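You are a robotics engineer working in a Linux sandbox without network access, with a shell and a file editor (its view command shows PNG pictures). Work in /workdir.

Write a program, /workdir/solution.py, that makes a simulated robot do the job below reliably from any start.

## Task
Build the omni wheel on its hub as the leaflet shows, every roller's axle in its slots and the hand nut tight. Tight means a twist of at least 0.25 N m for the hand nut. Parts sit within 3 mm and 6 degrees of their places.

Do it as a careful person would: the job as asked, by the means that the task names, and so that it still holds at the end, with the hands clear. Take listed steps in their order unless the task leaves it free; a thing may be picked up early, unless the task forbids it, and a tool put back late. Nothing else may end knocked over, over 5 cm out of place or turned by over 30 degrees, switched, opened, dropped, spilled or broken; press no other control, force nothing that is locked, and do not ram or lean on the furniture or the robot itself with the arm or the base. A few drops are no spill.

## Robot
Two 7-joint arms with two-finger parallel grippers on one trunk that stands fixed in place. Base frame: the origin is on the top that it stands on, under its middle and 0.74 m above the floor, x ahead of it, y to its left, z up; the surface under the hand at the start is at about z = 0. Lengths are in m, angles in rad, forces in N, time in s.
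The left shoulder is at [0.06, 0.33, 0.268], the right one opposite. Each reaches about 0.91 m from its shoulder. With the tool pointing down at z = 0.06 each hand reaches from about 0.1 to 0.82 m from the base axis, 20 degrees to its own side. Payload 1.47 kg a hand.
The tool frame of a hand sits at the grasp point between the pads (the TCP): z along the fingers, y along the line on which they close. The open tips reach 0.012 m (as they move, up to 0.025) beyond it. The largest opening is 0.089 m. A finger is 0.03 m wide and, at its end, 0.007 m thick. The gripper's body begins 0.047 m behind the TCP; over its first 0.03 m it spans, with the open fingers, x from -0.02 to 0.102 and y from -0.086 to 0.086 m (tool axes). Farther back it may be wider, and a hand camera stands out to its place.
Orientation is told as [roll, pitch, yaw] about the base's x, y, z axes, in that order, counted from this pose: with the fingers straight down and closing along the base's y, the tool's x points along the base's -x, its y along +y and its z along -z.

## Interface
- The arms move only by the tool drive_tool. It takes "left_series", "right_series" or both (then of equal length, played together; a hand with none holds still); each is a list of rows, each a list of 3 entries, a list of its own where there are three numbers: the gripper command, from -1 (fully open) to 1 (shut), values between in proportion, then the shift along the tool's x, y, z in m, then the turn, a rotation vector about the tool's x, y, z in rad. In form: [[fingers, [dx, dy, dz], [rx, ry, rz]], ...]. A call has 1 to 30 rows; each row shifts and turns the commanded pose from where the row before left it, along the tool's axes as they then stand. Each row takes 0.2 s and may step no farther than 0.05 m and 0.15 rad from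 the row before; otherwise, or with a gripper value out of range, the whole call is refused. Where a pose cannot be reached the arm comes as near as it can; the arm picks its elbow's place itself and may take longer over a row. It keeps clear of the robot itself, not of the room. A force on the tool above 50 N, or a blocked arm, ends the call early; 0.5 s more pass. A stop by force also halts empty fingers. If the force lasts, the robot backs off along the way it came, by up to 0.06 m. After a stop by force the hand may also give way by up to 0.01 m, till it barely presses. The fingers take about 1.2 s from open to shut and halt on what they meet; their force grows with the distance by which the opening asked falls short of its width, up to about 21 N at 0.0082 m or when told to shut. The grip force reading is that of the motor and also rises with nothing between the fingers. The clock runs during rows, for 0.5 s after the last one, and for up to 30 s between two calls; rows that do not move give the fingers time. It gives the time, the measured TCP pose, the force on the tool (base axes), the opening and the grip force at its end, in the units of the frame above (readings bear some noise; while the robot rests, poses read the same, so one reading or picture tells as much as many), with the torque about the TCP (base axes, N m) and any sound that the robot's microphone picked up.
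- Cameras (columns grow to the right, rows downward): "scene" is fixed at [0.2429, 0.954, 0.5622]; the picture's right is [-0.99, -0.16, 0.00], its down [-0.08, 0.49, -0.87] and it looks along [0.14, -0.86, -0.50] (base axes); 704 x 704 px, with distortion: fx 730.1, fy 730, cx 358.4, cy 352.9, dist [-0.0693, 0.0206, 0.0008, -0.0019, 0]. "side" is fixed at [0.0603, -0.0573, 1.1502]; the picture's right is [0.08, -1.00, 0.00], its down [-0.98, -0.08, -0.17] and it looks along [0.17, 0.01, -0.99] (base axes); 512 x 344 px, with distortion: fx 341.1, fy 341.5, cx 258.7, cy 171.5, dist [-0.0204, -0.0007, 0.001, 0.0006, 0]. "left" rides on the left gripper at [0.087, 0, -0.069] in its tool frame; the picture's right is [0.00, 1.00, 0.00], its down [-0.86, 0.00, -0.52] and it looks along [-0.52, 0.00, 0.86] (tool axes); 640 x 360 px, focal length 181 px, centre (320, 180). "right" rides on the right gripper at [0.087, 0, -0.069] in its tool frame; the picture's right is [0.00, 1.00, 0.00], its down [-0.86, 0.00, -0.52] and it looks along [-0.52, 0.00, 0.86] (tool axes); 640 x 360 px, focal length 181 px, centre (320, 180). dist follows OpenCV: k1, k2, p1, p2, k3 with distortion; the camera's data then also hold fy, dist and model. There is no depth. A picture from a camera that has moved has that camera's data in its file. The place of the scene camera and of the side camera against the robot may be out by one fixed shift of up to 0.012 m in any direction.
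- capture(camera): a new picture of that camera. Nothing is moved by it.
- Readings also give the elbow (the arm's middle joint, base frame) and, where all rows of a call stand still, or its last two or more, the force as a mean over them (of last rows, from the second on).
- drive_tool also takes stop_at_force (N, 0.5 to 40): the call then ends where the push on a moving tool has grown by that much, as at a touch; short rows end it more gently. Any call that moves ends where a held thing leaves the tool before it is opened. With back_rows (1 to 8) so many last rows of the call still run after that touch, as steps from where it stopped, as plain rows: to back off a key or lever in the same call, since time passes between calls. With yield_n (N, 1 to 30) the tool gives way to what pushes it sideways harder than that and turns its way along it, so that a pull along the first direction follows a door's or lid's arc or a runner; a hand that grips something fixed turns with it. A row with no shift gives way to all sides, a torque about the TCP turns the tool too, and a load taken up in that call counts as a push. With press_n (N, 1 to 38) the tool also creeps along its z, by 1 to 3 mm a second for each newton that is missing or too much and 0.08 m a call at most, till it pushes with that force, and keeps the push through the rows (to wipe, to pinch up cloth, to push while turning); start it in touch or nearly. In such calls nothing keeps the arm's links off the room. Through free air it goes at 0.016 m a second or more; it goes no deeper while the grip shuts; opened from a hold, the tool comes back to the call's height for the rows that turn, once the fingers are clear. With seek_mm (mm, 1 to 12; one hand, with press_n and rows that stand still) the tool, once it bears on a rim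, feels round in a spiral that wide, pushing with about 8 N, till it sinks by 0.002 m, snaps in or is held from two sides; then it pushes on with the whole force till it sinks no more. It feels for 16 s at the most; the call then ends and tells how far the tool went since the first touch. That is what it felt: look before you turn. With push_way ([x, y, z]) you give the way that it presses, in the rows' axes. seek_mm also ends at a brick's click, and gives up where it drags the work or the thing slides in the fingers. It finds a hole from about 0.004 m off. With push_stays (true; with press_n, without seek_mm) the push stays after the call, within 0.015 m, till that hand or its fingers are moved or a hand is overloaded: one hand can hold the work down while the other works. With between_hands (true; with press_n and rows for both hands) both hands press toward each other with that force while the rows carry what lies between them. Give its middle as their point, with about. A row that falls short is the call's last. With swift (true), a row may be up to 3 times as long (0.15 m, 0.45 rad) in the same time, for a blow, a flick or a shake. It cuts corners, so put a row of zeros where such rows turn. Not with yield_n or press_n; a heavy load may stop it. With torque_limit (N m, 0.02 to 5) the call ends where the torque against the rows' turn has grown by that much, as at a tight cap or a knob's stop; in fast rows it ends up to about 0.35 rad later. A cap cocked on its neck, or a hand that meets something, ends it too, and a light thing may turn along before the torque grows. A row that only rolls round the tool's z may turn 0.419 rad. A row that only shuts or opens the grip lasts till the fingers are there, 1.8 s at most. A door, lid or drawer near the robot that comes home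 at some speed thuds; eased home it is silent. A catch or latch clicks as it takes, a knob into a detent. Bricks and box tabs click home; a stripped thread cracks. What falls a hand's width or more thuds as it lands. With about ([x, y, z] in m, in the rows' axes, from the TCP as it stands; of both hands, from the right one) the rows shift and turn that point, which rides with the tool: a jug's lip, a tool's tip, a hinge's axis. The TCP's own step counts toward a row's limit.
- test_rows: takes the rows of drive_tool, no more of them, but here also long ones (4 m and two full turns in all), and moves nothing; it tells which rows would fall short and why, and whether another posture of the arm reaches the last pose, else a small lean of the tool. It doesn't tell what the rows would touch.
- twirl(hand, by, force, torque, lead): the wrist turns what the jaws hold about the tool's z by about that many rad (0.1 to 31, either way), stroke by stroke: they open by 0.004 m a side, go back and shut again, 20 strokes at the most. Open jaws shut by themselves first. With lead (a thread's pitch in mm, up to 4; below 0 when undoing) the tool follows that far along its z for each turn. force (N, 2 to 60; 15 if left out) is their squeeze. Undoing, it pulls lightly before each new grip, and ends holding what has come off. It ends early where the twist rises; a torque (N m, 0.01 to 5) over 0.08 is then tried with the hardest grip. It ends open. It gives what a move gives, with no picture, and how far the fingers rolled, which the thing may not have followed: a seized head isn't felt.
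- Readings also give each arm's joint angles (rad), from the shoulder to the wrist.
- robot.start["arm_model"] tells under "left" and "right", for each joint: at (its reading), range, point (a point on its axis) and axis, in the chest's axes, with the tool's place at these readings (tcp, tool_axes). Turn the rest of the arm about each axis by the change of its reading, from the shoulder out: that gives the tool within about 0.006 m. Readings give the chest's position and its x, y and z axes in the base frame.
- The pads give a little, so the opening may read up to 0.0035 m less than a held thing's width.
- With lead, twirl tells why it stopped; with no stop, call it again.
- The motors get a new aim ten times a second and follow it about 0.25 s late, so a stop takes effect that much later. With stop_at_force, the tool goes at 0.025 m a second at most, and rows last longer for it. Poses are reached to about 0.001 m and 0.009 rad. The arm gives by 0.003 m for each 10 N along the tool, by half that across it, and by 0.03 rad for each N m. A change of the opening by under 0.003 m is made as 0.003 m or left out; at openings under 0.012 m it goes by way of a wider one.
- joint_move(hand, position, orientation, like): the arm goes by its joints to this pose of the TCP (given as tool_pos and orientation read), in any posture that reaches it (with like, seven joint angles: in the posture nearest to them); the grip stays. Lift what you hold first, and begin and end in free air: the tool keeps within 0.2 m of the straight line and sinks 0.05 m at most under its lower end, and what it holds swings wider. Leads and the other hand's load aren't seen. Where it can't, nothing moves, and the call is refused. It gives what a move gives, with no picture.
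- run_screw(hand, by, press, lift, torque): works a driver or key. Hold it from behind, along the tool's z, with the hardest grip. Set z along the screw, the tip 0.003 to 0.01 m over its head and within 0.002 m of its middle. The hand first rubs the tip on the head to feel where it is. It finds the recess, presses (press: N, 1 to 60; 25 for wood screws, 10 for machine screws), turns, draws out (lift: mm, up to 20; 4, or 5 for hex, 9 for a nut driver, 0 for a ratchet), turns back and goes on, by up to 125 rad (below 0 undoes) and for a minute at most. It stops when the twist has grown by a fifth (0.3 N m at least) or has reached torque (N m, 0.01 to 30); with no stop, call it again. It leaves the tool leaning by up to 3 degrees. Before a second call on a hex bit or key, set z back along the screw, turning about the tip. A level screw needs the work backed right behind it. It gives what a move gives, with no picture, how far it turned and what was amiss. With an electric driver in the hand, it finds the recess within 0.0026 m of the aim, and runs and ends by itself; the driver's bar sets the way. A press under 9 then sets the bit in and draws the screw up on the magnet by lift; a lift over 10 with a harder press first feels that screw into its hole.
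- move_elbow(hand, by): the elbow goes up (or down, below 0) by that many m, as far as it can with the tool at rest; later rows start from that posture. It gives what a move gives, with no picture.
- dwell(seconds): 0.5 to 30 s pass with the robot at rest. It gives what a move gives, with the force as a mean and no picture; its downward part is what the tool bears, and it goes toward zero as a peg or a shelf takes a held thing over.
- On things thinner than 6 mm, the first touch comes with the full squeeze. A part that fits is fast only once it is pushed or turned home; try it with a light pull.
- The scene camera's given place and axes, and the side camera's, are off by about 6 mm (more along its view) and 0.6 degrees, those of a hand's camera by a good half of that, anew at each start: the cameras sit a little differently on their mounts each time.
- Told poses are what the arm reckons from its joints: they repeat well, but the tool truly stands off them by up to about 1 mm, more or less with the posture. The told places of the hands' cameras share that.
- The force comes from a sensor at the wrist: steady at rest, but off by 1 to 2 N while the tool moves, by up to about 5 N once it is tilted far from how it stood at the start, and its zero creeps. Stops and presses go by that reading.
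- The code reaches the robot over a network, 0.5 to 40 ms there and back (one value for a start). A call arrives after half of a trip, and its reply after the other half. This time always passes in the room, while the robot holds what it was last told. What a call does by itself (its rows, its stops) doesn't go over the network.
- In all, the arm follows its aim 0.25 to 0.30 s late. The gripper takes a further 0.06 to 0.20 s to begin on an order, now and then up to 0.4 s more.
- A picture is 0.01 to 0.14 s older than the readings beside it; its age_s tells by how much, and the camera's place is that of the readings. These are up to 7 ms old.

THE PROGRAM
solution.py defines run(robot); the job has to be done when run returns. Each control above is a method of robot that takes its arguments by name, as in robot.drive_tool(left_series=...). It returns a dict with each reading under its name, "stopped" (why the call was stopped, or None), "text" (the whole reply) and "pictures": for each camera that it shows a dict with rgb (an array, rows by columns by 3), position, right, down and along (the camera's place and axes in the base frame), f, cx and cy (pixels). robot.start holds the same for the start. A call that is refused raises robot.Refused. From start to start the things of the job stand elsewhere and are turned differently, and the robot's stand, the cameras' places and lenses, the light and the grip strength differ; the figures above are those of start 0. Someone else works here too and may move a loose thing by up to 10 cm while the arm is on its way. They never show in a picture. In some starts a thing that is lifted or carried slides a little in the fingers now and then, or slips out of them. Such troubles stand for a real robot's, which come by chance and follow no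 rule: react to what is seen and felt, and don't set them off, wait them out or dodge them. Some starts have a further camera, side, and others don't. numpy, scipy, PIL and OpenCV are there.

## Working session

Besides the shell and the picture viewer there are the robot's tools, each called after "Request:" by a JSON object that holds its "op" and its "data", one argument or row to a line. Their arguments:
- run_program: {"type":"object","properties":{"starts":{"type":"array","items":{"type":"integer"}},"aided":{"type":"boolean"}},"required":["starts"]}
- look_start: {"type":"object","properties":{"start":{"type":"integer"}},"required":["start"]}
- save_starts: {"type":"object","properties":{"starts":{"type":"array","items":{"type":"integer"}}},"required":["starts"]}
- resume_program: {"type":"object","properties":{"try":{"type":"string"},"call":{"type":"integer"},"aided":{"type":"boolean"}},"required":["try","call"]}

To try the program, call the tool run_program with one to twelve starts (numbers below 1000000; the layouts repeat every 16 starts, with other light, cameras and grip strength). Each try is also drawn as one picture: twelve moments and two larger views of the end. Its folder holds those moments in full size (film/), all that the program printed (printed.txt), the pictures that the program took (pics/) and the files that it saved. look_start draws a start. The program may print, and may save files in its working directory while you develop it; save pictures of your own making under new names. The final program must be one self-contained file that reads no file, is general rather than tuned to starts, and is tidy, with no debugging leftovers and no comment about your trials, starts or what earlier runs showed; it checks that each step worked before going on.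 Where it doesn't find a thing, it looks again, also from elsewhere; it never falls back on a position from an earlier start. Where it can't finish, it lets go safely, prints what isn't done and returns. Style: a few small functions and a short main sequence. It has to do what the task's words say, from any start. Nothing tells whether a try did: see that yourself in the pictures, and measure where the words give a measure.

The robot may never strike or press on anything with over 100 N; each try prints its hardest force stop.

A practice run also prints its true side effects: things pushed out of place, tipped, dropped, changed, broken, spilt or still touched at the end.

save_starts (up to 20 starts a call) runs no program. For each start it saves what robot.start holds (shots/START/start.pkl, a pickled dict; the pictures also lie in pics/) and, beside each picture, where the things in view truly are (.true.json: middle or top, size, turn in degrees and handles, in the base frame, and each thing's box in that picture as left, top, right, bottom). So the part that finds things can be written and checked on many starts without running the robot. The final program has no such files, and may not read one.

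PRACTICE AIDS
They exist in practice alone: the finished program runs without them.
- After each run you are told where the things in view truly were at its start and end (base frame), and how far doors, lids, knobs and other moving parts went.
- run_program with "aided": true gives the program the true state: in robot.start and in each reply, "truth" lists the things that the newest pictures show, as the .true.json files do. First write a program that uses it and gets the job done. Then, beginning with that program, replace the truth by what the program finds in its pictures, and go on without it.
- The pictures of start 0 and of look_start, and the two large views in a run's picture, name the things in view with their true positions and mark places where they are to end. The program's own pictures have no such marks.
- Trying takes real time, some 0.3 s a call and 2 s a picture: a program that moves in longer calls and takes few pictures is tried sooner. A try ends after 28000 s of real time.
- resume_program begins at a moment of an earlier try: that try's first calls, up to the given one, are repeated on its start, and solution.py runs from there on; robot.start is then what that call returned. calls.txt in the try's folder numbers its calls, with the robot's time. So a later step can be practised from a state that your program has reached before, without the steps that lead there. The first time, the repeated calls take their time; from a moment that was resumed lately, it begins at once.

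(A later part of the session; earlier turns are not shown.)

```bash
cd /workdir && cat dev/plan.py dev/job.py
```

```text
# ---------------------------------------------------------------- choosing grips

@dataclass(eq=False)
class Grip:
    cost: float
    hand: np.ndarray       # the tool's pose in the part's frame
    width: float
    opening: float
    square: bool           # whether it is exact enough to fit the part


def tip_frames(kind):
    """Places for the finger tips on a part, each with its cost and whether it is a square grip."""
    for pitch, along in product((0, 0.15, -0.15, 0.3, -0.3, 0.45, -0.45), (0, 0.007, -0.007)):
        cost, leaning = 3 * abs(pitch) + 60 * abs(along), DOWN @ spin(y=pitch)
        if kind is ROLLER:
            for yaw, extra in ((pi / 2, 0), (0, 0), (pi / 6, 0.5), (-pi / 6, 0.5), (pi / 3, 1), (-pi / 3, 1)):
                yield cost + extra, spin(z=yaw) @ leaning @ shift(along, 0, 0.006), yaw == pi / 2 and pitch == 0
        else:
            floor, yaw = {DOUBLE: (0.014, pi / 4), TOP: (0.0055, 0), NUT: (0.004, pi / 3)}.get(kind, (0.0015, 0))
            lowest = floor + 0.015 * abs(np.sin(pitch)) - along * np.sin(pitch)
            yield cost, flat(0, 0, lowest, yaw) @ leaning @ shift(along), kind is not NUT or pitch == along == 0


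def grips(kind):
    for cost, tips, square in tip_frames(kind):
        x, y, z = carry(inv(tips), kind.solid).T
        between = y[(abs(x) < 0.0175) & (z < -0.001)]
        if len(between) and 0.025 < np.ptp(between) < 0.065:
            width = np.ptp(between)
            hand = tips @ shift(0, (max(between) + min(between)) / 2, -tip_reach(width))
            yield Grip(cost, hand, width, width + 0.014, square)
            yield Grip(cost + 0.7, hand, width, width + 0.007, square)


def stances(kind):
    """Turns of a part's frame that leave it the same."""
    if kind is ROLLER:
        return [spin(z=yaw) @ spin(x=roll) for yaw in (0, pi) for roll in (0, 0.15, -0.15, 0.3, -0.3, 0.45, -0.45)]
    return [spin(z=yaw) for yaw in np.arange(0, 6.2, kind.period or pi / 6)]


def clearance(tool, opening, points):
    """The least gap between the hand, on its way along its own axis, and the points or the table."""
    b = hand_boxes(opening)
    x, y, z = carry(inv(tool), points).T[:, :, None]
    gaps = np.max([b[:, 0] - x, x - b[:, 1], b[:, 2] - abs(y), abs(y) - b[:, 3], z - b[:, 5]], axis=0)
    height = tool[2, 3] + np.min(b[:, :2] * tool[2, 0], axis=1) - b[:, 3] * abs(tool[2, 1]) + b[:, 5] * tool[2, 2]
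    return min(gaps.min(initial=1.0), height.min() + 0.001)


def strain(arm, tool):
    """A guess at how awkward a pose is for the arm."""
    offset = tool[:2, 3] - arm.base
    wrist = arm.sign * (np.arctan2(-tool[1, 0], -tool[0, 0]) - np.arctan2(offset[1], offset[0])) % (2 * pi)
    reach = norm(offset - 0.3 * tool[:2, 2])
    return (25 * max(0, 0.25 - reach, reach - 0.68) + 40 * max(0, 0.18 - norm(tool[:2, 3] - arm.base * (1, -1)))
            + 30 * max(0, abs(wrist - pi) - 2.65) + 10 * max(0, 0.2 - norm(offset)) * abs(wrist - pi)
            + 1.5 * norm(tool[:2, 2]))


def near(things, T, radius):
    points = np.vstack([thing.points() for thing in things])
    return points[norm(points[:, :2] - T[:2, 3], axis=1) < radius]


# ---------------------------------------------------------------- the job

ORDER = [LOWER] + 4 * [ROLLER] + [DOUBLE] + 4 * [ROLLER] + [TOP, WASHER, NUT]
STACK = {LOWER: 0.0362, DOUBLE: 0.0452, TOP: 0.0712, WASHER: 0.0862, NUT: 0.0952}    # heights of their undersides
DECKS = {LOWER: (0.0, 0.009), DOUBLE: (pi / 4, 0.026)}                               # windows' turn, top face
STUD_TOP = 0.103


class Bench:
    """The two arms and what is known of the things on the table."""

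    def __init__(self, robot):
        self.robot = robot
        self.arms = [Arm(robot, 'left'), Arm(robot, 'right')]
        self.active = self.arms[0]
        self.load, self.held = None, None       # the part in the active hand, and its pose in the tool's frame
        self.fixed, self.loose, self.built = [], [], []

    def things(self, but=None):
        return [thing for thing in self.fixed + self.loose + self.built if thing is not but]

    def use(self, arm):
        """Sends the other arm home."""
        for other in self.arms:
            if other is not arm and apart(other.aim, other.home) > 0.001:
                self.active = other
                self.travel(other.home)
        self.active = arm or self.active

    def travel(self, goal):
        """Takes the hand over the things to the goal: along a level path with a load, else by the joints."""
        arm = self.active
        sheet = np.vstack([thing.points() for thing in self.fixed if thing.kind is LEAFLET] or [np.zeros((0, 3))])
        for height in (CRUISE, 0.2, 0.25, 0.3):
            path = arm.route(goal, height)
            if min(clearance(T, 0.1, sheet) for T in path if T[2, 3] > height - 0.001) > 0.02:
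                break
        if self.load or apart(arm.aim, goal) + 0.1 * askew(arm.aim, goal) < 0.1:
            return arm.follow(path)
        arm.move(raised(arm.aim, height + 0.03))
        arm.swing(raised(goal, height + 0.03))
        arm.move(goal)

    # ------------------------------------------------------------ finding the things

    def overview(self, arm, places):
        self.use(arm)
        arm.jaws(0.0888)
        views = []
        for x, y, yaw in places:
            self.travel(flat(x, y * arm.sign, 0.24, yaw * arm.sign) @ DOWN)
            views.append(arm.look())
        return views

    def calibrate(self):
        """Finds the hub, and from pictures round it where each camera truly sits and where each arm meets the hub."""
        views, hubs = [], []
        for place in ((0.3, 0.1, pi), (0.3, -0.1, 2.4), (0.4, 0.3, pi)):
            views += self.overview(self.arms[0], [place])
            hubs = [T for score, T in candidates(HUB, views) if score > 0.6]
            if hubs:
                break
        else:
            raise Unfinished('the hub was not found')
        for arm in self.arms:
            self.use(arm)
            views = []
            for wrist, height in ((4.0, 0.15), (5.4, 0.19), (2.4, 0.19), (0.9, 0.15)):
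                q = arm.polar(shift(z=height) @ hubs[0] @ DOWN)
                self.travel(arm.unpolar(np.r_[max(q[0], 0.23), q[1:3], wrist, q[4:]]) @ shift(-0.02))
                views.append(arm.look())
            arm.hub, share = fit(HUB, hubs[0], views, (0.01, 0.01, 0, 0, 0, 0.1), spans=(8, 6, 4, 3, 2, 1.5, 1.5),
                                 calibrating=True)
            note('calib', arm.side, mm(arm.hub), untwist(arm.mount) * 1000, share)  #dbg
            if share < 0.5:
                raise Unfinished('the hub was not seen well enough')
            hubs = [arm.hub]
        self.fixed = [Thing(HUB, hubs[0])]

    def survey(self, turned=0.0):
        """Looks over the whole table and lists what lies on it."""
        places = [(0.2, 0.1, 2.6), (0.45, 0.1, pi), (0.45, 0.45, pi), (0.22, 0.52, 3.6)]
        arms = sorted(self.arms, key=lambda arm: arm is not self.active)
        views = [view for arm in arms for view in self.overview(arm, np.add(places, (0, 0, turned)))]
        for kind in (LEAFLET, RACK, BALL):
            if all(thing.kind is not kind for thing in self.fixed):
                self.fixed += find(kind, views, self.fixed)
        self.loose = self.astray()
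        for kind in (LOWER, DOUBLE, TOP, ROLLER, NUT, WASHER):
            count = ORDER.count(kind) - sum(thing.kind is kind for thing in self.built + self.loose)
            if count:
                self.loose += find(kind, views, self.masks(kind), count)

    def astray(self):
        """Loose parts that lie on the wheel."""
        return [thing for thing in self.loose if thing.T[2, 3] > 0.035 and apart(thing.T, self.fixed[0].T) < 0.06]

    def masks(self, kind, but=None):
        """The things that could be mistaken for this kind."""
        alike = (HUB, LEAFLET, DOUBLE, RACK) if kind is WASHER else (HUB, LEAFLET, kind)
        return [thing for thing in self.fixed + self.loose if thing.kind in alike and thing is not but] + self.built

    def spot_again(self, thing, views):
        """Brings a loose thing's pose up to date from close views; tells whether it still lies as planned."""
        planned = thing.T
        thing.T, share = refine(thing.kind, planned, views)
        note('again', mm(thing.T), untwist(inv(planned) @ thing.T) * 1000, share)  #dbg
        if share < 0.4:
            show(views[-1], [(thing.kind, thing.T)], 'lost')  #dbg
            found = find(thing.kind, views[-1:], self.masks(thing.kind, thing), centre=planned[:2, 3], half=(0.15, 0.15))
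            if not found:
                raise Mishap('it is not where it was')
            thing.T = found[0].T
        return share >= 0.4 and apart(thing.T, planned) < 0.008 and askew(thing.T, planned) < 0.2

    def in_hand(self, grip, view):
        """Checks that the part is still held as it was taken, and allows for a slide."""
        arm, taken = self.active, self.active.T @ self.held
        T, share = fit(self.load.kind, taken, [view], (0.002, 0, 0.003, 0.03, 0.05, 0.02), arm.T, (7, 5, 3, 2, 1.5))
        note('in hand', (inv(arm.T) @ T - self.held)[:3, 3] * 1000, untwist(inv(arm.T) @ T @ inv(self.held))[3:] * 1000, round(share, 2), arm.width)  #dbg
        show(view, [(self.load.kind, T)], 'held')  #dbg
        if abs(arm.width - grip.width) > 0.004 or share < 0.25 or askew(T, taken) > 0.15:
            raise Mishap('it has shifted in the fingers')
        if norm((T - taken)[:3, 3]) > 0.0025 or askew(T, taken) > 0.05:
            self.held = inv(arm.T) @ T

    def hide_wheel(self, view):
        """Takes the post and the rollers that stand before the last spider out of a view."""
        spider = self.spider()
        post = carry(self.active.hub, POST)
        view.hide(np.vstack([post, np.c_[post[:, :2], np.full(len(post), spider.points()[:, 2].max())]]))
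        for roller in self.built[self.built.index(spider) + 1:]:
            view.hide(roller.points())

    # ------------------------------------------------------------ planning a move

    def spider(self):
        return [thing for thing in self.built if thing.kind in DECKS][-1]

    def seats(self, kind, arm):
        """Poses, with their costs, in which a part of this kind goes on next."""
        if kind is not ROLLER:
            return [(0.0, arm.hub @ shift(z=STACK[kind]) @ stance) for stance in stances(kind)]
        spider = self.spider()
        phase, deck = DECKS[spider.kind]
        windows = [spider.T @ spin(z=phase + k * pi / 2) @ shift(0.0471, 0, deck - 0.003) for k in range(4)]
        return [(cost, window @ spin(z=way)) for window in windows for cost, way in ((0.0, pi / 2), (1.5, -pi / 2))
                if all(norm((window - thing.T)[:3, 3]) > 0.01 for thing in self.built)]

    def spots(self, thing):
        """Poses, with their costs, in which a part can be laid aside for either arm."""
        points = np.vstack([other.points()[::3, :2] for other in self.things(thing)])
        size = norm(thing.kind.solid[:, :2], axis=1).max()
        places = []
        for xy in np.mgrid[0.16:0.52:0.02, -0.3:0.3:0.02].reshape(2, -1).T:
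            room = norm(points - xy, axis=1).min() - size
            if room > 0.015:
                reach = max(abs(norm(xy - arm.base) - 0.42) for arm in self.arms)
                places.append((30 * max(0, 0.04 - room) + 10 * max(0.1, reach) + norm(xy - thing.T[:2, 3]), *xy))
        return [(cost, flat(x, y, 0.0145 * (thing.kind is ROLLER), yaw))
                for cost, x, y in sorted(places)[:6] for yaw in np.arange(6) * pi / 3]

    def target(self, thing, hand, width, targets):
        """The easiest of the targets that the active hand reaches, and at which it has room."""
        arm = self.active
        rated = [(cost + strain(arm, T @ hand), T) for cost, T in targets]
        for cost, T in sorted(rated, key=lambda pair: pair[0]):
            tool = shift(z=0.01) @ T @ hand
            if (cost < 7 and clearance(tool, width + 0.007, near(self.things(thing), T, 0.16)) > 0.001
                    and arm.reaches(tool, width)):
                return T

    def choose(self, things, needed):
        """The easiest way to take one of these things to its seat, if it is needed, or else to a free spot."""
        kind, options = things[0].kind, []
        ways, turns = list(grips(kind)), stances(kind)
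        for arm, grip in product(self.arms, ways):
            seats = self.seats(kind, arm) if grip.square and needed else []
            onward = min((cost + strain(arm, T @ grip.hand) for cost, T in seats), default=99)
            for thing, stance in product(things, turns):
                cost = grip.cost + strain(arm, thing.T @ stance @ grip.hand) + 0.5 * (arm is not self.active)
                cost += 20 * min(apart(thing.T, arm.hub), 0.12)
                options += [(cost + onward, arm, thing, stance, grip, seats), (cost + 5, arm, thing, stance, grip, [])]
        around = {thing: near(self.things(thing), thing.T, 0.16) for thing in things}
        for cost, arm, thing, stance, grip, seats in sorted(options, key=lambda option: option[0]):
            tool = thing.T @ stance @ grip.hand
            if cost < 20 and clearance(tool, grip.opening, around[thing]) > 0.002:
                self.use(arm)
                if arm.reaches(tool, grip.opening):
                    target = self.target(thing, grip.hand, grip.width, seats or self.spots(thing))
                    if target is not None:
                        thing.T = thing.T @ stance
                        note('PLAN', kind.name, arm.side, round(cost, 1), mm(thing.T), untwist(inv(DOWN) @ grip.hand).round(2), round(grip.width, 3), round(grip.opening, 3), 'seat' if seats else 'spot', mm(target), arm.polar(tool).round(2), arm.polar(target @ grip.hand).round(2), arm.reply['time'])  #dbg
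                        return thing, grip, target, bool(seats)
        raise Mishap('there is no way to take it')

    # ------------------------------------------------------------ handling

    def fetch(self, thing, grip):
        """Picks the thing up, unless it turns out to lie otherwise than planned."""
        arm = self.active
        arm.jaws(grip.opening)
        overhead = raised(thing.T @ grip.hand, CRUISE + 0.03)
        lookout = overhead @ shift(-0.06)
        roomy = strain(arm, lookout) < 1 and clearance(lookout, 0.1, near(self.fixed, lookout, 0.2)) > 0.02
        arm.verdicts[landmark(thing.T @ grip.hand)], key = False, landmark(thing.T @ grip.hand)
        self.travel(lookout if roomy else overhead)
        views = [arm.look()]
        if self.spot_again(thing, views):
            self.travel(thing.T @ grip.hand @ shift(z=-0.04))
            views.append(arm.look())
        if len(views) < 2 or not self.spot_again(thing, views):
            del arm.verdicts[key]
            return False
        tool = thing.T @ grip.hand
        arm.settle(tool @ shift(z=-0.03))
        if arm.feel(tool, 5) > 0.002:
            raise Mishap('the fingers met something')
        self.load, self.held = thing, inv(arm.T) @ thing.T
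        self.held[1, 3] = inv(grip.hand)[1, 3]
        arm.jaws(0.0)
        note('grasp', grip.width, arm.width, mm(arm.T), (arm.T - tool)[:3, 3] * 1000)  #dbg
        if arm.width < 0.02 or grip.square and abs(arm.width - grip.width) > 0.004:
            self.let_go(grip.opening)
            raise Mishap('the fingers missed it')
        del arm.verdicts[key]
        arm.move(shift(z=0.03) @ arm.aim, 0.015)
        return True

    def let_go(self, opening=0.0):
        arm = self.active
        arm.jaws(max(opening, arm.width + 0.007))
        self.load, self.held = None, None
        arm.move(arm.aim @ shift(z=-0.03), 0.015)

    def lay_aside(self, spot):
        tool = spot @ inv(self.held)
        self.travel(shift(z=0.03) @ tool)
        self.active.feel(shift(z=-0.004) @ tool)
        self.load.T = spot
        self.let_go()

    def seat_roller(self, grip, seat):
        """Lowers the roller by its axle's ends into the window till the fingers touch, and lets it into the slots."""
        arm, spider, roller = self.active, self.spider(), self.load
        self.travel(shift(z=0.027) @ seat @ inv(self.held))
        view = arm.look()
        self.in_hand(grip, view)
        self.hide_wheel(view)
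        view.hide(carry(arm.T @ self.held, ROLLER.solid))
        T, share = fit(spider.kind, spider.T, [view], (0.001, 0.001, 0, 0, 0, 0.03))
        note('spider', untwist(inv(spider.T) @ T) * 1000, share)  #dbg
        show(view, [(spider.kind, T)], 'spider')  #dbg
        seat = T @ inv(spider.T) @ seat
        tool = seat @ inv(self.held)
        tool[2, 3] = spider.points()[:, 2].max() + tip_reach(grip.width)
        arm.settle(shift(z=0.018) @ tool)
        left = arm.feel(tool, 3)
        note('lowered', left * 1000, untwist(inv(tool) @ arm.T) * 1000)  #dbg
        if left > 0.003:
            raise Mishap('it does not enter its window')
        self.let_go()
        view = arm.look()
        self.hide_wheel(view)
        roller.T, share = fit(ROLLER, seat, [view], (0.002, 0, 0.004, 0, 0.1, 0))
        ends = carry(inv(seat) @ roller.T, [(-0.029, 0, 0), (0.029, 0, 0)])[:, 2]
        note('check', ends * 1000, untwist(inv(seat) @ roller.T) * 1000, share)  #dbg
        show(view, [(ROLLER, roller.T)], 'check')  #dbg
        if share < 0.25 or max(abs(ends)) > 0.003:
            raise Mishap('its axle is not in the slots')
        roller.T = seat

    def thread_on(self, grip, seat):
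        """Brings a part with a bore down the post; the nut only onto the stud's end."""
        arm, part = self.active, self.load
        rise = STUD_TOP + 0.006 - seat[2, 3]
        for _ in range(3):
            self.travel(shift(z=rise) @ seat @ inv(self.held)) if _ == 0 else arm.move(shift(z=rise) @ seat @ inv(self.held), 0.01)
            self.in_hand(grip, arm.look())
            tool = seat @ inv(self.held)
            arm.settle(shift(z=rise) @ tool)
            left = arm.feel(shift(z=-0.003) @ tool) - 0.003
            note('lowered', left * 1000, untwist(inv(tool) @ arm.T) * 1000)  #dbg
            if part.kind is NUT:
                self.tighten(tool)
                break
            if left > 0.0015:
                arm.seek()
                note('sought', untwist(inv(tool) @ arm.T) * 1000)  #dbg
            if arm.T[2, 3] - tool[2, 3] < 0.0025:
                break
        else:
            raise Mishap('it does not go down the post')
        part.T = seat
        self.let_go()
        show(arm.look(), [(part.kind, seat)], 'check')  #dbg

    def tighten(self, tool):
        arm = self.active
        for _ in range(5):
            reply = arm.read(self.robot.twirl(hand=arm.side, by=20, force=15, torque=0.4, lead=1.5))
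            note('twirl', reply['stopped'], [f'{k}={reply[k]}' for k in reply if ' ' in k and not k.startswith(('left_', 'right_', 'chest')) and 'allow' not in k], untwist(inv(tool) @ arm.T) * 1000, arm.width, reply['time'])  #dbg
            arm.aim = arm.T
            if reply['stopped']:
                break

    def recover(self, turned):
        """Sets down whatever is still held and takes stock anew."""
        arm = self.active
        if self.load and arm.width > 0.02:
            spot = self.target(self.load, inv(self.held), arm.width, self.spots(self.load))
            if spot is not None:
                self.lay_aside(spot)
        if self.load:
            self.let_go()
        self.survey(turned)

    def advance(self, kind):
        """Makes one move toward fitting a part of this kind; tells whether the part is on."""
        things = self.astray() or [thing for thing in self.loose if thing.kind is kind]
        if not things:
            raise Mishap('it was not found')
        thing, grip, target, final = self.choose(things, things[0].kind is kind)
        if not self.fetch(thing, grip):
            return False
        if not final:
            self.lay_aside(target)
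            return False
        (self.seat_roller if kind is ROLLER else self.thread_on)(grip, target)
        self.loose.remove(thing)
        self.built.append(thing)
        return True

    def install(self, kind):
        troubled = False
        for attempt in range(12):
            try:
                if troubled:
                    self.recover(0.7 * (attempt % 3 - 1))
                troubled = False
                if self.advance(kind):
                    return
            except Mishap as mishap:
                print(f'{kind.name}: {mishap}')
                troubled = True
        raise Unfinished(f'the {kind.name} could not be fitted')


def run(robot):
    bench = Bench(robot)
    try:
        bench.use(None)
        bench.calibrate()
        bench.survey()
        for kind in ORDER:
            bench.install(kind)
        print('The wheel is built.')
    except (Unfinished, Mishap) as reason:
        print(f'Not finished: {reason}. Left to fit:', ', '.join(kind.name for kind in ORDER[len(bench.built):]))
    bench.use(None)
```

```bash
cd /workdir && cat dev/dbg.py dev/build.sh dev/lg dev/sheet.py dev/off.py; ls runs
```

```text
import os, time, pickle
np.set_printoptions(suppress=True, precision=2, linewidth=220)
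_shown = [0]
def note(*a): print(*[(round(float(x), 4) if isinstance(x, (float, np.floating)) else x) for x in a], flush=True)
def mm(T): return '(%.1f %.1f %.1f y%.0f)' % (*(T[:3, 3] * 1000), np.degrees(heading(T)))
def show(view, things, tag, k=3, half=110):
    im = (255 * (view.raw[..., ::-1] / 255.) ** .7).astype(np.uint8); im[view.free < .5] = (im[view.free < .5] * .8 + [0, 30, 0]).astype(np.uint8)
    UV = [view.project(outline(kd, T, view)[0]) for kd, T in things]
    if things[0][0] in (ROLLER, WASHER, NUT): k, half = 5, 66
    m = np.clip(np.median(np.vstack(UV), 0).astype(int), 0, [640, 360])
    im = cv2.copyMakeBorder(im, 400, 400, 400, 400, 0)[m[1] + 400 - half:m[1] + 400 + half, m[0] + 400 - half:m[0] + 400 + half]
    im = cv2.resize(im, None, fx=k, fy=k, interpolation=cv2.INTER_CUBIC)
    for uv, c in zip(UV, [(0, 0, 255), (0, 255, 255), (255, 0, 255), (255, 255, 0)] * 5):
        for q in (uv - m + half + .5) * k - .5:
            if abs(q).max() < 5000: cv2.circle(im, tuple((q * 16).astype(int)), 18, c, -1, cv2.LINE_AA, 4)
    _shown[0] += 1; name = f'{_shown[0]:03d}_{tag}'
    cv2.putText(im, name, (5, 20), 0, .7, (255, 255, 255), 2); os.makedirs('ov', exist_ok=True); cv2.imwrite(f'ov/{name}.jpg', im)
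    pickle.dump(dict(rgb=view.raw, told=view.told, f=view.f, centre=view.centre, tool=view.tool, width=view.width, mount=view.arm.mount, things=[(kd.name, T) for kd, T in things]), open(f'ov/{name}.pkl', 'wb'))
_run = run
def run(robot):
    import sys, io, contextlib
    class Tee(io.StringIO):
        def write(self, s): open('log.txt', 'a').write(s); return super().write(s)
    out = Tee()
    try:
        with contextlib.redirect_stdout(out): _run(robot)
    finally:
        for l in out.getvalue().splitlines():
            if l.split(' ')[0] not in ('test', 'find', 'again', 'grasp', 'in', 'spider', 'lowered', 'sought', 'check', 'PLAN', 'calib', 'stopped', 'twirl'): print(l[:150])
#!/bin/bash
# usage: build.sh [final]
cd /workdir/dev
if [ "$1" = final ]; then cat head.py shapes.py vision.py motion.py plan.py job.py | grep -v '#dbg' > ../solution.py
else cat head.py shapes.py vision.py motion.py plan.py job.py dbg.py $1 > ../solution.py; fi
python -m py_compile ../solution.py && wc -l ../solution.py
#!/bin/bash
grep -v '^test\|^find\|force on the tool changed' /workdir/runs/$1/log.txt | sed 's/  */ /g; s/\[ /[/g' | cut -c1-${4:-150} | sed -n ${2:-1},${3:-999}p
import sys, glob, cv2, numpy as np
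exec(open('/workdir/dev/an.py').read())
d=sys.argv[1]; pat=sys.argv[2] if len(sys.argv)>2 else '*'; lo=int(sys.argv[3]) if len(sys.argv)>3 else 0; hi=int(sys.argv[4]) if len(sys.argv)>4 else 999
fs=[f for f in sorted(glob.glob(f'/workdir/runs/{d}/ov/*_{pat}.jpg')) if lo<=int(f.split('/')[-1][:3])<=hi][:20]
n=3 if len(fs)<=6 else 4 if len(fs)<=12 else 5
im=tile([cv2.imread(f) for f in fs],n); s=min(1,1800/im.shape[1]); cv2.imwrite('/workdir/v/a.png',cv2.resize(im,None,fx=s,fy=s,interpolation=cv2.INTER_AREA))
import pickle, glob, time
for f in ('head','shapes','vision'): exec(open(f'/workdir/dev/{f}.py').read())
exec(open('/workdir/dev/an.py').read())
np.set_printoptions(suppress=True, precision=2, linewidth=200)
class Stub: pass
def load(s):
    S, tr = pickle.load(open(glob.glob(f'/workdir/runs/0*_start{s}/shots.pkl')[0], 'rb'))
    arms = {k: Stub() for k in ('left', 'right')}; V = []
    for k, a in arms.items(): a.mount = np.eye(4); a.side = k; a.width=.0888
    for tag, side, T, pic, j in S:
        arms[side].T = T; v = View(pic, arms[side]); v.tag = tag; v.raw = pic['rgb']; V.append(v)
    u = {}
    for t in tr: u[t['name'], round(t['centre'][0], 2) if 'roller' in t['name'] else 0, round(t['centre'][1], 2) if 'roller' in t['name'] else 0] = t
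    return arms, V, list(u.values())
def draw(view, things, k=3, centre=None, half=80):
    im=gam(view.raw[...,::-1]).copy(); im[view.free<.5]=(im[view.free<.5]*.7+[0,50,0]).astype(np.uint8)
    UV=[view.project(outline(kd,T,view)[0]) for kd,T in things]
    m=(np.vstack(UV).mean(0) if centre is None else np.array(centre)).astype(int); m=np.clip(m,0,[640,360])
    im=cv2.copyMakeBorder(im,400,400,400,400,0)[m[1]+400-half:m[1]+400+half,m[0]+400-half:m[0]+400+half]
    im=cv2.resize(im,None,fx=k,fy=k,interpolation=cv2.INTER_CUBIC)
    for uv,c in zip(UV,[(0,0,255),(0,255,255),(255,0,255),(255,255,0)]*5):
        for q in (uv-m+half+.5)*k-.5:
            if abs(q).max()<5000: cv2.circle(im,tuple((q*16).astype(int)),16,c,-1,cv2.LINE_AA,4)
    return im
def calib(arms,V,verbose=False,spans=(8,6,4,3,2,1.5,1.5)):
    c=candidates(HUB,[v for v in V if v.tag=='survey']); T=c[0][1]
    for a in arms.values():
        a.hub,sc=fit(HUB,T,[v for v in V if v.arm is a and v.tag=='hub'],(.01,.01,0,0,0,.1),None,spans,True)
        if verbose: print(' ',a.side,[round(x[0],2) for x in c[:3]],a.hub[:2,3]*1000,round(wrap(heading(a.hub),pi/2)*1000,1),untwist(a.mount)*1000,round(sc,2))
NAMES={'lower spider':LOWER,'double spider':DOUBLE,'top spider':TOP,'wheel roller':ROLLER,'thick washer':WASHER,'hand nut':NUT,'tennis ball':BALL}
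KINDS={k.name:k for k in (HUB,LOWER,DOUBLE,TOP,ROLLER,WASHER,NUT)}
def ov(run,n):
    d=pickle.load(open(glob.glob(f'/workdir/runs/{run}/ov/{n:03d}_*.pkl')[0],'rb'))
    a=Stub(); a.mount=d['mount']; a.T=d['tool']; a.width=d['width']; t=d['told']
    v=View(dict(rgb=d['rgb'],position=t[:3,3],right=t[:3,0],down=t[:3,1],along=t[:3,2],f=d['f'],cx=d['centre'][0]+.5,cy=d['centre'][1]+.5),a)
    return v,[(KINDS[k],T) for k,T in d['things']]
def note(*a): pass
def mm(T): return '(%.1f %.1f %.1f y%.0f)' % (*(T[:3, 3] * 1000), np.degrees(heading(T)))
def draw2(view, kind, T, k=5, half=108, span=2, gray=False):
    im=gam(view.raw[...,::-1]).copy()
    if gray: im=np.repeat(np.clip((view.rgb@kind.tint)*150+100,0,255).astype(np.uint8)[...,None],3,2)
    P,n,off,cl=measure(kind,T,view,span); uv=view.project(P)
    m=np.clip(((uv.min(0)+uv.max(0))/2).astype(int),0,[640,360])
    im=cv2.copyMakeBorder(im,400,400,400,400,0)[m[1]+400-half:m[1]+400+half,m[0]+400-half:m[0]+400+half]
    im=cv2.resize(im,None,fx=k,fy=k,interpolation=cv2.INTER_CUBIC)
    f=lambda q:tuple((((q-m+half+.5)*k-.5)*16).astype(int))
    for q,nn,o,c in zip(uv,n,off,cl):
        col=(0,0,255) if c>.5 else (255,0,255) if c>0 else (0,0,0)
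        cv2.circle(im,f(q),24,col,-1,cv2.LINE_AA,4)
        if c>0: cv2.line(im,f(q),f(q+nn*o*4),(0,255,255),1,cv2.LINE_AA,4)
    return im
def pics(run, mounts, width=.072):
    import json
    arms={k:Stub() for k in ('left','right')}; V={}
    M0=pose([.087,0,-.069],np.array([[0,1,0],[-.857,0,-.515],[-.515,0,.857]]).T)
    for k,a in arms.items(): a.mount=twist(np.array(mounts[k])/1000); a.width=width; a.side=k
    for f in sorted(glob.glob(f'/workdir/runs/{run}/pics/*_left.json')+glob.glob(f'/workdir/runs/{run}/pics/*_right.json')):
        d=json.load(open(f)); a=arms[f.split('_')[-1][:-5]]; d['rgb']=cv2.imread(f[:-4]+'png')[...,::-1]
        a.T=pose(d['position'],np.array([d[k] for k in ('right','down','along')]).T)@inv(M0)
        v=View(d,a); v.raw=d['rgb']; V[int(f.split('/')[-1].split('_')[0])]=v
    return V
def mounts(run):
    import re
    return {l.split()[1]:[float(x) for x in re.search(r'\[(.*)\]',l)[1].split()] for l in open(f'/workdir/runs/{run}/printed.txt') if l.startswith('calib')}
002_start4
003_start0
004_start0
005_start0
006_start0
007_start0
008_start0
009_start17
009_start19
009_start20
009_start22
010_start16
010_start18
010_start21
010_start23
010_start24
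010_start25
010_start26
010_start27
010_start28
010_start29
010_start30
010_start31
011_start0
011_start10
012_start10
013_start10
014_start10
015_start0
015_start10
016_start0
017_start0
017_start10
```

```bash
cd /workdir && dev/lg 017_start0 1 70 170; echo ======; dev/lg 017_start10 1 50 170; cat dev/an.py | head -30
```

```text
calib left (294.3 -0.1 0.0 y0) [-0.64 3.39 -1.05 -5.81 -5.31 -2.92] 0.8456
calib right (295.3 0.1 0.0 y0) [0.51 1.08 3.39 -3.96 -4.12 -6.45] 0.8498
PLAN lower spider left 2.4 (247.1 153.3 0.0 y51) [0. 0. -0.02 0. 0. 0. ] 0.058 0.072 seat (294.3 -0.1 36.2 y0) [0.26 -0.76 0.02 1.65 0. 0. -0. ] [0.4 -0.95 0.06 0.96 -0. 
again (246.5 153.6 0.0 y51) [-0.16 0.57 -0. 0. 0. -4.26] 0.8933
again (247.2 154.6 0.0 y51) [1.23 0.1 0. 0. 0. 4.67] 0.7883
grasp 0.058 0.058 (247.4 154.6 23.4 y-128) [0.18 0.01 0.34]
in hand [-0.44 -0. 0.28] [6.3 11.57 0.94] 0.73 0.058
lowered -0.4 [-0.57 0.14 0.4 1. -2. -0.29]
PLAN roller left 1.6 (220.3 11.3 15.1 y-103) [0. 0. -0.02 0. 0. -1.57] 0.058 0.072 seat (341.4 0.2 42.2 y90) [0.36 -1.11 0.03 0.87 0.05 -0.01 0. ] [0.43 -0.86 0.06 4.01 -
again (219.2 11.7 16.9 y-102) [-0.17 -1.12 1.82 -0.18 -49.37 26.65] 1.0
again (219.5 11.9 14.3 y-103) [-0.29 0.23 -2.61 -0.04 -128.48 -22.28] 0.7477
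grasp 0.058 0.0515 (221.1 14.9 34.1 y167) [1.2 1.04 4.4 ]
roller: the fingers missed it
PLAN roller right 1.5 (220.4 9.9 15.4 y-103) [0. 0. -0.02 0. 0. -1.57] 0.058 0.072 seat (341.4 0.2 42.2 y90) [0.38 1.13 0.03 1.37 0.01 -0. 0. ] [0.43 0.86 0.06 4. -0. 0. 
again (221.0 10.9 14.4 y-102) [-1.18 0.35 -1.02 0.2 -11.45 22.07] 0.9979
again (220.9 10.9 14.6 y-102) [0.03 -0.06 0.23 -0.04 -1.95 1.17] 0.8131
grasp 0.058 0.058 (220.7 10.6 30.8 y168) [-0.22 -0.39 0.62]
in hand [1.22 0. -0.79] [9.37 -1.68 15.72] 0.69 0.058
spider [0.56 -0.1 -0. 0. -0. -5.1 ] 0.7176
lowered -0.0615 [0.22 0.66 0.06 -0.78 -0.27 -0.62]
check [-0.24 3.47] [0.33 -0. 1.61 -0. -64.05 0. ] 0.493
roller: its axle is not in the slots
PLAN roller left 6.6 (342.0 0.2 43.8 y90) [0. 0. -0.02 0. 0. 0. ] 0.029 0.043 spot (160.0 20.0 14.5 y0) [0.44 -0.85 0.06 2.44 0.06 0.45 -0. ] [0.33 -1.26 0.03 1.26 0. -0.
again (343.5 -2.3 49.3 y91) [-2.17 1.09 5.71 -1.39 -22.95 29.02] 0.5291
again (344.5 -2.7 50.0 y91) [-0.25 -0.58 1.13 -0.46 7.01 -10.87] 0.4399
grasp 0.029 0.028 (352.3 -4.5 66.5 y-89) [-0.38 -0.48 -0.41]
PLAN roller left 2.2 (267.3 -105.7 16.8 y14) [0. 0. -0.02 0. 0. -1.57] 0.058 0.072 seat (341.4 0.2 42.2 y90) [0.48 -1.13 0.03 2.95 -0. 0.01 0. ] [0.43 -0.86 0.06 4.01 -0.
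again (266.5 -105.6 17.4 y14) [-0.73 0.31 0.61 -0.01 -1.56 0.8 ] 1.0
again (266.6 -105.4 16.2 y15) [0.16 0.11 -1.17 -0.01 -1.4 3.88] 0.96
grasp 0.058 0.058 (266.9 -104.9 31.7 y-75) [0.23 0.52 -0.1 ]
in hand [0.49 -0. 0.52] [-21.34 -2.32 -27.09] 0.68 0.058
spider [-0.56 0.06 -0. -0. -0. -13.38] 0.732
lowered -0.3615 [0.05 -0.08 0.36 -0.72 -1.28 1.23]
check [1.71 2.34] [0.75 -0. 2.03 -0. -10.88 0. ] 0.4114
PLAN roller left 2.4 (160.0 20.0 14.5 y0) [0. 0. -0.02 0. 0. -1.57] 0.058 0.072 seat (294.0 47.0 42.2 y-180) [0.33 -1.26 0.03 2.83 0. -0. 0. ] [0.37 -0.88 0.06 5.6 -0. 0.
again (159.4 16.5 17.8 y-2) [-0.6 -3.46 3.28 -0.01 9.41 -39.7 ] 1.0
again (159.9 16.6 17.3 y-2) [0.5 0.08 -0.47 -0.01 -10.25 6.69] 0.8735
grasp 0.058 0.058 (159.6 16.6 33.2 y-92) [-0.28 -0.01 0.33]
in hand [-0.76 0. 0.86] [-9.29 6.63 6.02] 0.62 0.058
spider [1.08 -1.21 0. -0. -0. -9.39] 0.742
lowered 0.6385 [-0.26 -0.34 -0.64 -0.16 2.18 -3.06]
check [1.68 4.43] [0.85 -0. 3.05 0. -47.42 0. ] 0.3128
roller: its axle is not in the slots
PLAN roller right 6.6 (294.7 45.8 45.3 y180) [0. 0. -0.02 0. 0. 0. ] 0.029 0.043 spot (160.0 20.0 14.5 y0) [0.45 1.02 0.06 4.15 -0.45 0.05 0. ] [0.36 1.29 0.03 1.29 0. -0
again (295.7 49.0 51.5 y175) [-0.72 -0.17 7.12 0.77 -135.48 -34.41] 0.4712
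again (296.4 48.7 49.6 y-174) [-1.02 -0.63 -1.75 5.28 162.19 144.48] 0.3734
roller: it is not where it was
PLAN roller left 6.4 (296.4 48.7 49.6 y-174) [0. 0. -0.02 0. 0. 0. ] 0.029 0.043 spot (160.0 20.0 14.5 y0) [0.36 -0.86 0.07 4.12 -0.3 0.04 0. ] [0.33 -1.26 0.03 1.26 0. -
again (302.0 57.1 74.8 y-174) [-4.65 -0.01 26.79 -4.51 -101.89 27.44] 0.6232
PLAN roller left 1.4 (302.0 57.1 74.8 y-174) [0. 0. -0.02 0. 0. -1.57] 0.058 0.072 seat (294.0 47.0 42.2 y-180) [0.37 -0.84 0.09 5.66 -0.01 0.18 0. ] [0.37 -0.88 0.06 5.6
again (301.6 53.2 76.1 y-166) [1.06 3.81 1.19 -3.67 -196.41 122.56] 0.4759
PLAN roller left 1.6 (301.6 53.2 76.1 y-166) [0. 0. -0.02 0. 0. -1.57] 0.058 0.072 seat (294.0 47.0 42.2 y-180) [0.37 -0.84 0.09 5.78 -0.04 0.37 0. ] [0.37 -0.88 0.06 5.6
again (300.0 49.0 68.1 y-179) [-0.55 4.16 -8.22 21.13 81.23 -202.7 ] 0.6491
PLAN roller left 1.4 (300.0 49.0 68.1 y-179) [0. 0. -0.02 0. 0. -1.57] 0.058 0.072 seat (294.0 47.0 42.2 y-180) [0.37 -0.85 0.08 5.6 -0.05 0.29 0. ] [0.37 -0.88 0.06 5.6 
again (299.7 49.4 69.8 y-179) [0.74 -0.38 1.59 -2.46 83.77 -9.69] 0.7223
again (301.2 49.6 71.0 y-179) [-1.18 -0.12 1.43 3.72 249.05 -10.13] 0.3088
roller: it is not where it was
PLAN roller right 1.1 (301.2 49.6 71.0 y-179) [0. 0. -0.02 0. 0. -1.57] 0.058 0.072 seat (294.0 47.0 42.2 y-180) [0.45 1.01 0.09 2.56 -0.04 -0.05 0. ] [0.44 1.02 0.06 2.5
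again (296.7 49.9 71.8 y178) [4.41 -0.35 1.04 0.58 -70.6 -44.22] 0.6906
again (296.8 50.0 72.1 y178) [-0.02 -0.02 0.34 -0.01 2.54 -2.35] 0.3655
roller: it is not where it was
PLAN roller left 1.1 (296.8 50.0 72.1 y178) [0. 0. -0.02 0. 0. -1.57] 0.058 0.072 seat (294.0 47.0 42.2 y-180) [0.37 -0.87 0.09 5.55 -0.04 0.02 0. ] [0.37 -0.88 0.06 5.6 
again (297.1 49.9 72.6 y177) [-0.29 0.05 0.5 4.35 -206.95 -18.9 ] 0.6856
PLAN roller left 1.3 (297.1 49.9 72.6 y177) [0. 0. -0.02 0. 0. -1.57] 0.058 0.072 seat (294.0 47.0 42.2 y-180) [0.37 -0.86 0.09 5.52 -0.04 0.23 0. ] [0.37 -0.88 0.06 5.6 
again (298.1 49.4 70.3 y-178) [-1.52 0.43 -2.03 3.21 136.93 90.03] 0.6844
again (298.1 49.4 70.9 y-178) [0.02 -0.05 0.55 1.48 21.99 -6.17] 0.378
PLAN roller left 2.1 (349.8 -25.5 19.4 y79) [0. -0.01 -0.02 0. 0. -1.57] 0.058 0.072 seat (294.0 47.0 42.2 y-180) [0.47 -0.87 0.03 3.8 -0.09 0.33 0. ] [0.36 -0.87 0.06 5.
again (352.2 -23.4 17.6 y64) [2.71 -2.34 -0.74 47.51 13.44 -272.84] 0.3236
PLAN roller left 2.1 (272.2 54.2 20.3 y-173) [0. -0.01 -0.02 0. 0. -1.57] 0.058 0.072 seat (294.0 47.0 42.2 y-180) [0.34 -0.9 0.03 5.75 -0.37 0.01 0. ] [0.36 -0.87 0.06 5
again (274.8 53.8 24.8 y-171) [-2.28 2.28 4.05 -2.08 -66.48 54.27] 0.3003
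======
calib left (294.6 50.7 -0.0 y-0) [-2.7 1.71 -4.57 -8.73 5.47 0.48] 0.7726
calib right (294.9 50.1 0.0 y0) [-0.84 -0.12 -9.38 2.04 -1.22 2.2 ] 0.8982
PLAN lower spider right 2.9 (191.1 171.6 -0.0 y171) [0. 0. -0.02 0. 0. 0. ] 0.058 0.072 seat (294.9 50.1 36.2 y0) [0.52 1.32 0.02 4.62 -0. 0. 0. ] [0.45 1.02 0.06 1.02 -0
swing refused (131.9 181.4 190.0 y-9) [0.52 1.43 0.19 4.74 -0. 0. 0. ]
stopped right hand out of reach, approached as far as the arm can (163.7 170.5 192.8 y-8) [-0.1, 0.2, 0.1] 0.072
lower spider: right hand out of reach, approached as far as the arm can
PLAN lower spider right 2.9 (191.1 171.4 -0.0 y-99) [0. 0. -0.02 0. 0. 0. ] 0.058 0.072 seat (294.9 50.1 36.2 y0) [0.52 1.32 0.02 3.05 -0. 0. 0. ] [0.45 1.02 0.06 1.02 -0
again (192.0 170.5 -0.0 y-100) [0.8 1.04 -0. -0. 0. -6.25] 0.9452
again (192.4 170.9 -0.0 y-100) [-0.47 0.32 -0. -0. -0. 0.91] 0.8881
grasp 0.058 0.058 (192.1 170.8 23.3 y80) [-0.28 -0.06 0.24]
in hand [-0.57 0. 0.11] [10. -21.85 2.36] 0.75 0.058
lowered 0.1 [-0.39 0.46 -0.1 -0. 2. 0.73]
PLAN roller right 2.4 (442.8 0.6 13.7 y-2) [0. 0. -0.02 0. 0. -1.57] 0.058 0.072 seat (342.0 50.2 42.2 y90) [0.51 0.71 0.03 5.46 0. 0. -0. ] [0.47 0.93 0.06 4.07 -0. 0. 0
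again (443.9 0.2 16.7 y-2) [1.07 -0.35 2.98 -0.01 0.8 4.91] 1.0
again (443.9 0.3 15.3 y-2) [0. 0.07 -1.38 -0.01 -0.13 3.34] 1.0
grasp 0.058 0.058 (443.7 -0.2 31.0 y-91) [-0.22 -0.43 0.11]
in hand [0.93 -0. -0.25] [-16.45 -2.33 -21.52] 0.69 0.058
spider [-0.74 0.06 -0. 0. -0. 6.42] 0.7526
lowered 0.1385 [0.14 0.29 -0.14 0.88 -1.41 2.04]
check [1.3 2.99] [0.37 -0. 2.15 -0. -29.21 0. ] 0.4103
PLAN roller right 2.4 (406.4 -398.6 15.4 y8) [0. 0. -0.02 0. 0. -1.57] 0.058 0.072 seat (294.8 97.2 42.2 y-180) [0.35 -0.2 0.03 4.38 -0. 0.01 0. ] [0.49 1.07 0.06 2.64 -0
again (407.2 -398.6 17.3 y8) [0.7 -0.13 1.9 0. 8.74 -0.71] 1.0
again (407.2 -398.4 14.6 y8) [0.06 0.22 -2.71 -0. -2.91 2.75] 0.9785
grasp 0.058 0.058 (407.3 -398.3 30.8 y-82) [-0.07 0.07 0.64]
in hand [2.39 -0. -0.5 ] [-5.22 -1.97 -5.38] 0.46 0.058
spider [-0.19 -0.76 -0. -0. -0. -22.75] 0.6812
lowered 0.3385 [-0.11 -0.37 -0.34 2.5 -0.03 -2.35]
check [2.88 0.33] [0.81 -0. 1.61 0. 43.93 -0. ] 0.2618
PLAN roller right 2.4 (217.7 -127.6 17.0 y167) [0. 0. -0.02 0. 0. -1.57] 0.058 0.072 seat (247.8 50.1 42.2 y-90) [0.26 0.91 0.03 2.72 -0. -0.01 0. ] [0.42 1.11 0.06 1.11 
again (219.4 -128.2 17.2 y168) [-1.74 0.2 0.14 0.04 3.98 20.44] 1.0
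again (219.1 -128.8 14.2 y167) [0.15 0.62 -2.92 -0. -10.08 -4.55] 0.9966
grasp 0.058 0.058 (219.1 -128.6 30.5 y77) [0.01 0.17 0.69]
in hand [-0.36 0. -0.18] [5.41 0.25 12.66] 0.36 0.058
spider [2.08 0.21 0. -0. -0. -17.53] 0.6323
lowered 0.4385 [0.05 -0.28 -0.44 4.33 -0.33 2.41]
check [3.04 3.43] [0.17 -0. 3.24 0. -6.6 -0. ] 0.3836
roller: its axle is not in the slots
PLAN roller left 6.5 (249.9 50.9 45.4 y-91) [0. 0. -0.02 0. 0. 0. ] 0.029 0.043 spot (420.0 0.0 14.5 y0) [0.33 -0.99 0.06 5.69 -0.01 -0.45 0. ] [0.49 -0.74 0.03 0.74 0. -
again (246.6 53.6 47.7 y-100) [-2.61 -1.98 3.5 8.25 -139.35 -101.74] 0.4804
again (249.0 51.4 43.6 y-98) [1.46 0.58 -5. 3.69 195.57 -62.4 ] 0.5242
PLAN roller left 6.6 (249.0 51.4 43.6 y-98) [0. 0. -0.02 0. 0. 0. ] 0.029 0.043 spot (420.0 0.0 14.5 y0) [0.33 -1. 0.06 5.55 0.04 -0.48 0. ] [0.49 -0.74 0.03 0.74 0. -0. 
again (249.6 49.9 42.4 y-99) [1.45 0.25 -1.31 2.9 -147.02 43.05] 0.5014
again (250.1 49.9 41.3 y-100) [-0.07 -0.1 -1.24 -1.23 73.92 -42.57] 0.4801
grasp 0.029 0.03 (240.1 50.0 59.2 y80) [-1.47 -0.5 1.19]
PLAN roller left 2.4 (420.0 0.0 14.5 y0) [0. 0. -0.02 0. 0. -1.57] 0.058 0.072 seat (247.8 50.1 42.2 y-90) [0.49 -0.74 0.03 2.31 0. -0. 0. ] [0.34 -0.98 0.06 0.98 -0. 0. 
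again (418.1 1.0 16.3 y8) [-1.93 0.98 1.82 1. 3.77 133.69] 1.0
again (418.1 1.1 15.4 y8) [0. 0.08 -0.95 0. -2.04 1.42] 0.9682
grasp 0.058 0.058 (417.9 1.1 31.3 y-82) [-0.19 0.06 0.37]
in hand [1.06 0. 0.94] [-10.23 7.91 6.03] 0.33 0.058
spider [0.18 0.41 -0. 0. -0. -50.53] 0.6196
import numpy as np, cv2, pickle
def camR(c): return np.array([c['right'],c['down'],c['along']],float)
def proj(c,P):
    q=(np.asarray(P,float)-c['position'])@camR(c).T
    return q[...,:2]/q[...,2:]*c['f']+[c['cx'],c['cy']]
def ortho(c,ctr,z,half=0.07,res=0.0002,yaw=0.0,off=-0.5):
    n=int(round(2*half/res)); g=(np.arange(n)+.5)*res-half
    U,V=np.meshgrid(g,-g)
    cs,sn=np.cos(yaw),np.sin(yaw)
    P=np.stack([ctr[0]+cs*U-sn*V,ctr[1]+sn*U+cs*V,np.full_like(U,z)],-1)
    uv=(proj(c,P)+off).astype(np.float32)
    return cv2.remap(c['rgb'][...,::-1].copy(),uv[...,0],uv[...,1],cv2.INTER_CUBIC)
def grid(im,half,res,step=0.01):
    im=im.copy(); n=im.shape[0]
    ov=im.copy()
    for k in range(-int(half/step+1e-9),int(half/step+1e-9)+1):
        x=int(round((k*step+half)/res))
        cv2.line(ov,(x,0),(x,n),(0,255,255) if k==0 else (0,255,0),1); cv2.line(ov,(0,x),(n,x),(0,255,255) if k==0 else (0,255,0),1)
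    return cv2.addWeighted(im,.8,ov,.2,0)
def gam(im,g=0.7): return (255*(im/255.)**g).astype(np.uint8)
def tile(ims,n):
    h=max(i.shape[0] for i in ims); w=max(i.shape[1] for i in ims)
    ims=[cv2.copyMakeBorder(i,0,h-i.shape[0],0,w-i.shape[1],0) for i in ims]
    while len(ims)%n: ims.append(np.zeros_like(ims[0]))
    return np.vstack([np.hstack(ims[i:i+n]) for i in range(0,len(ims),n)])
```

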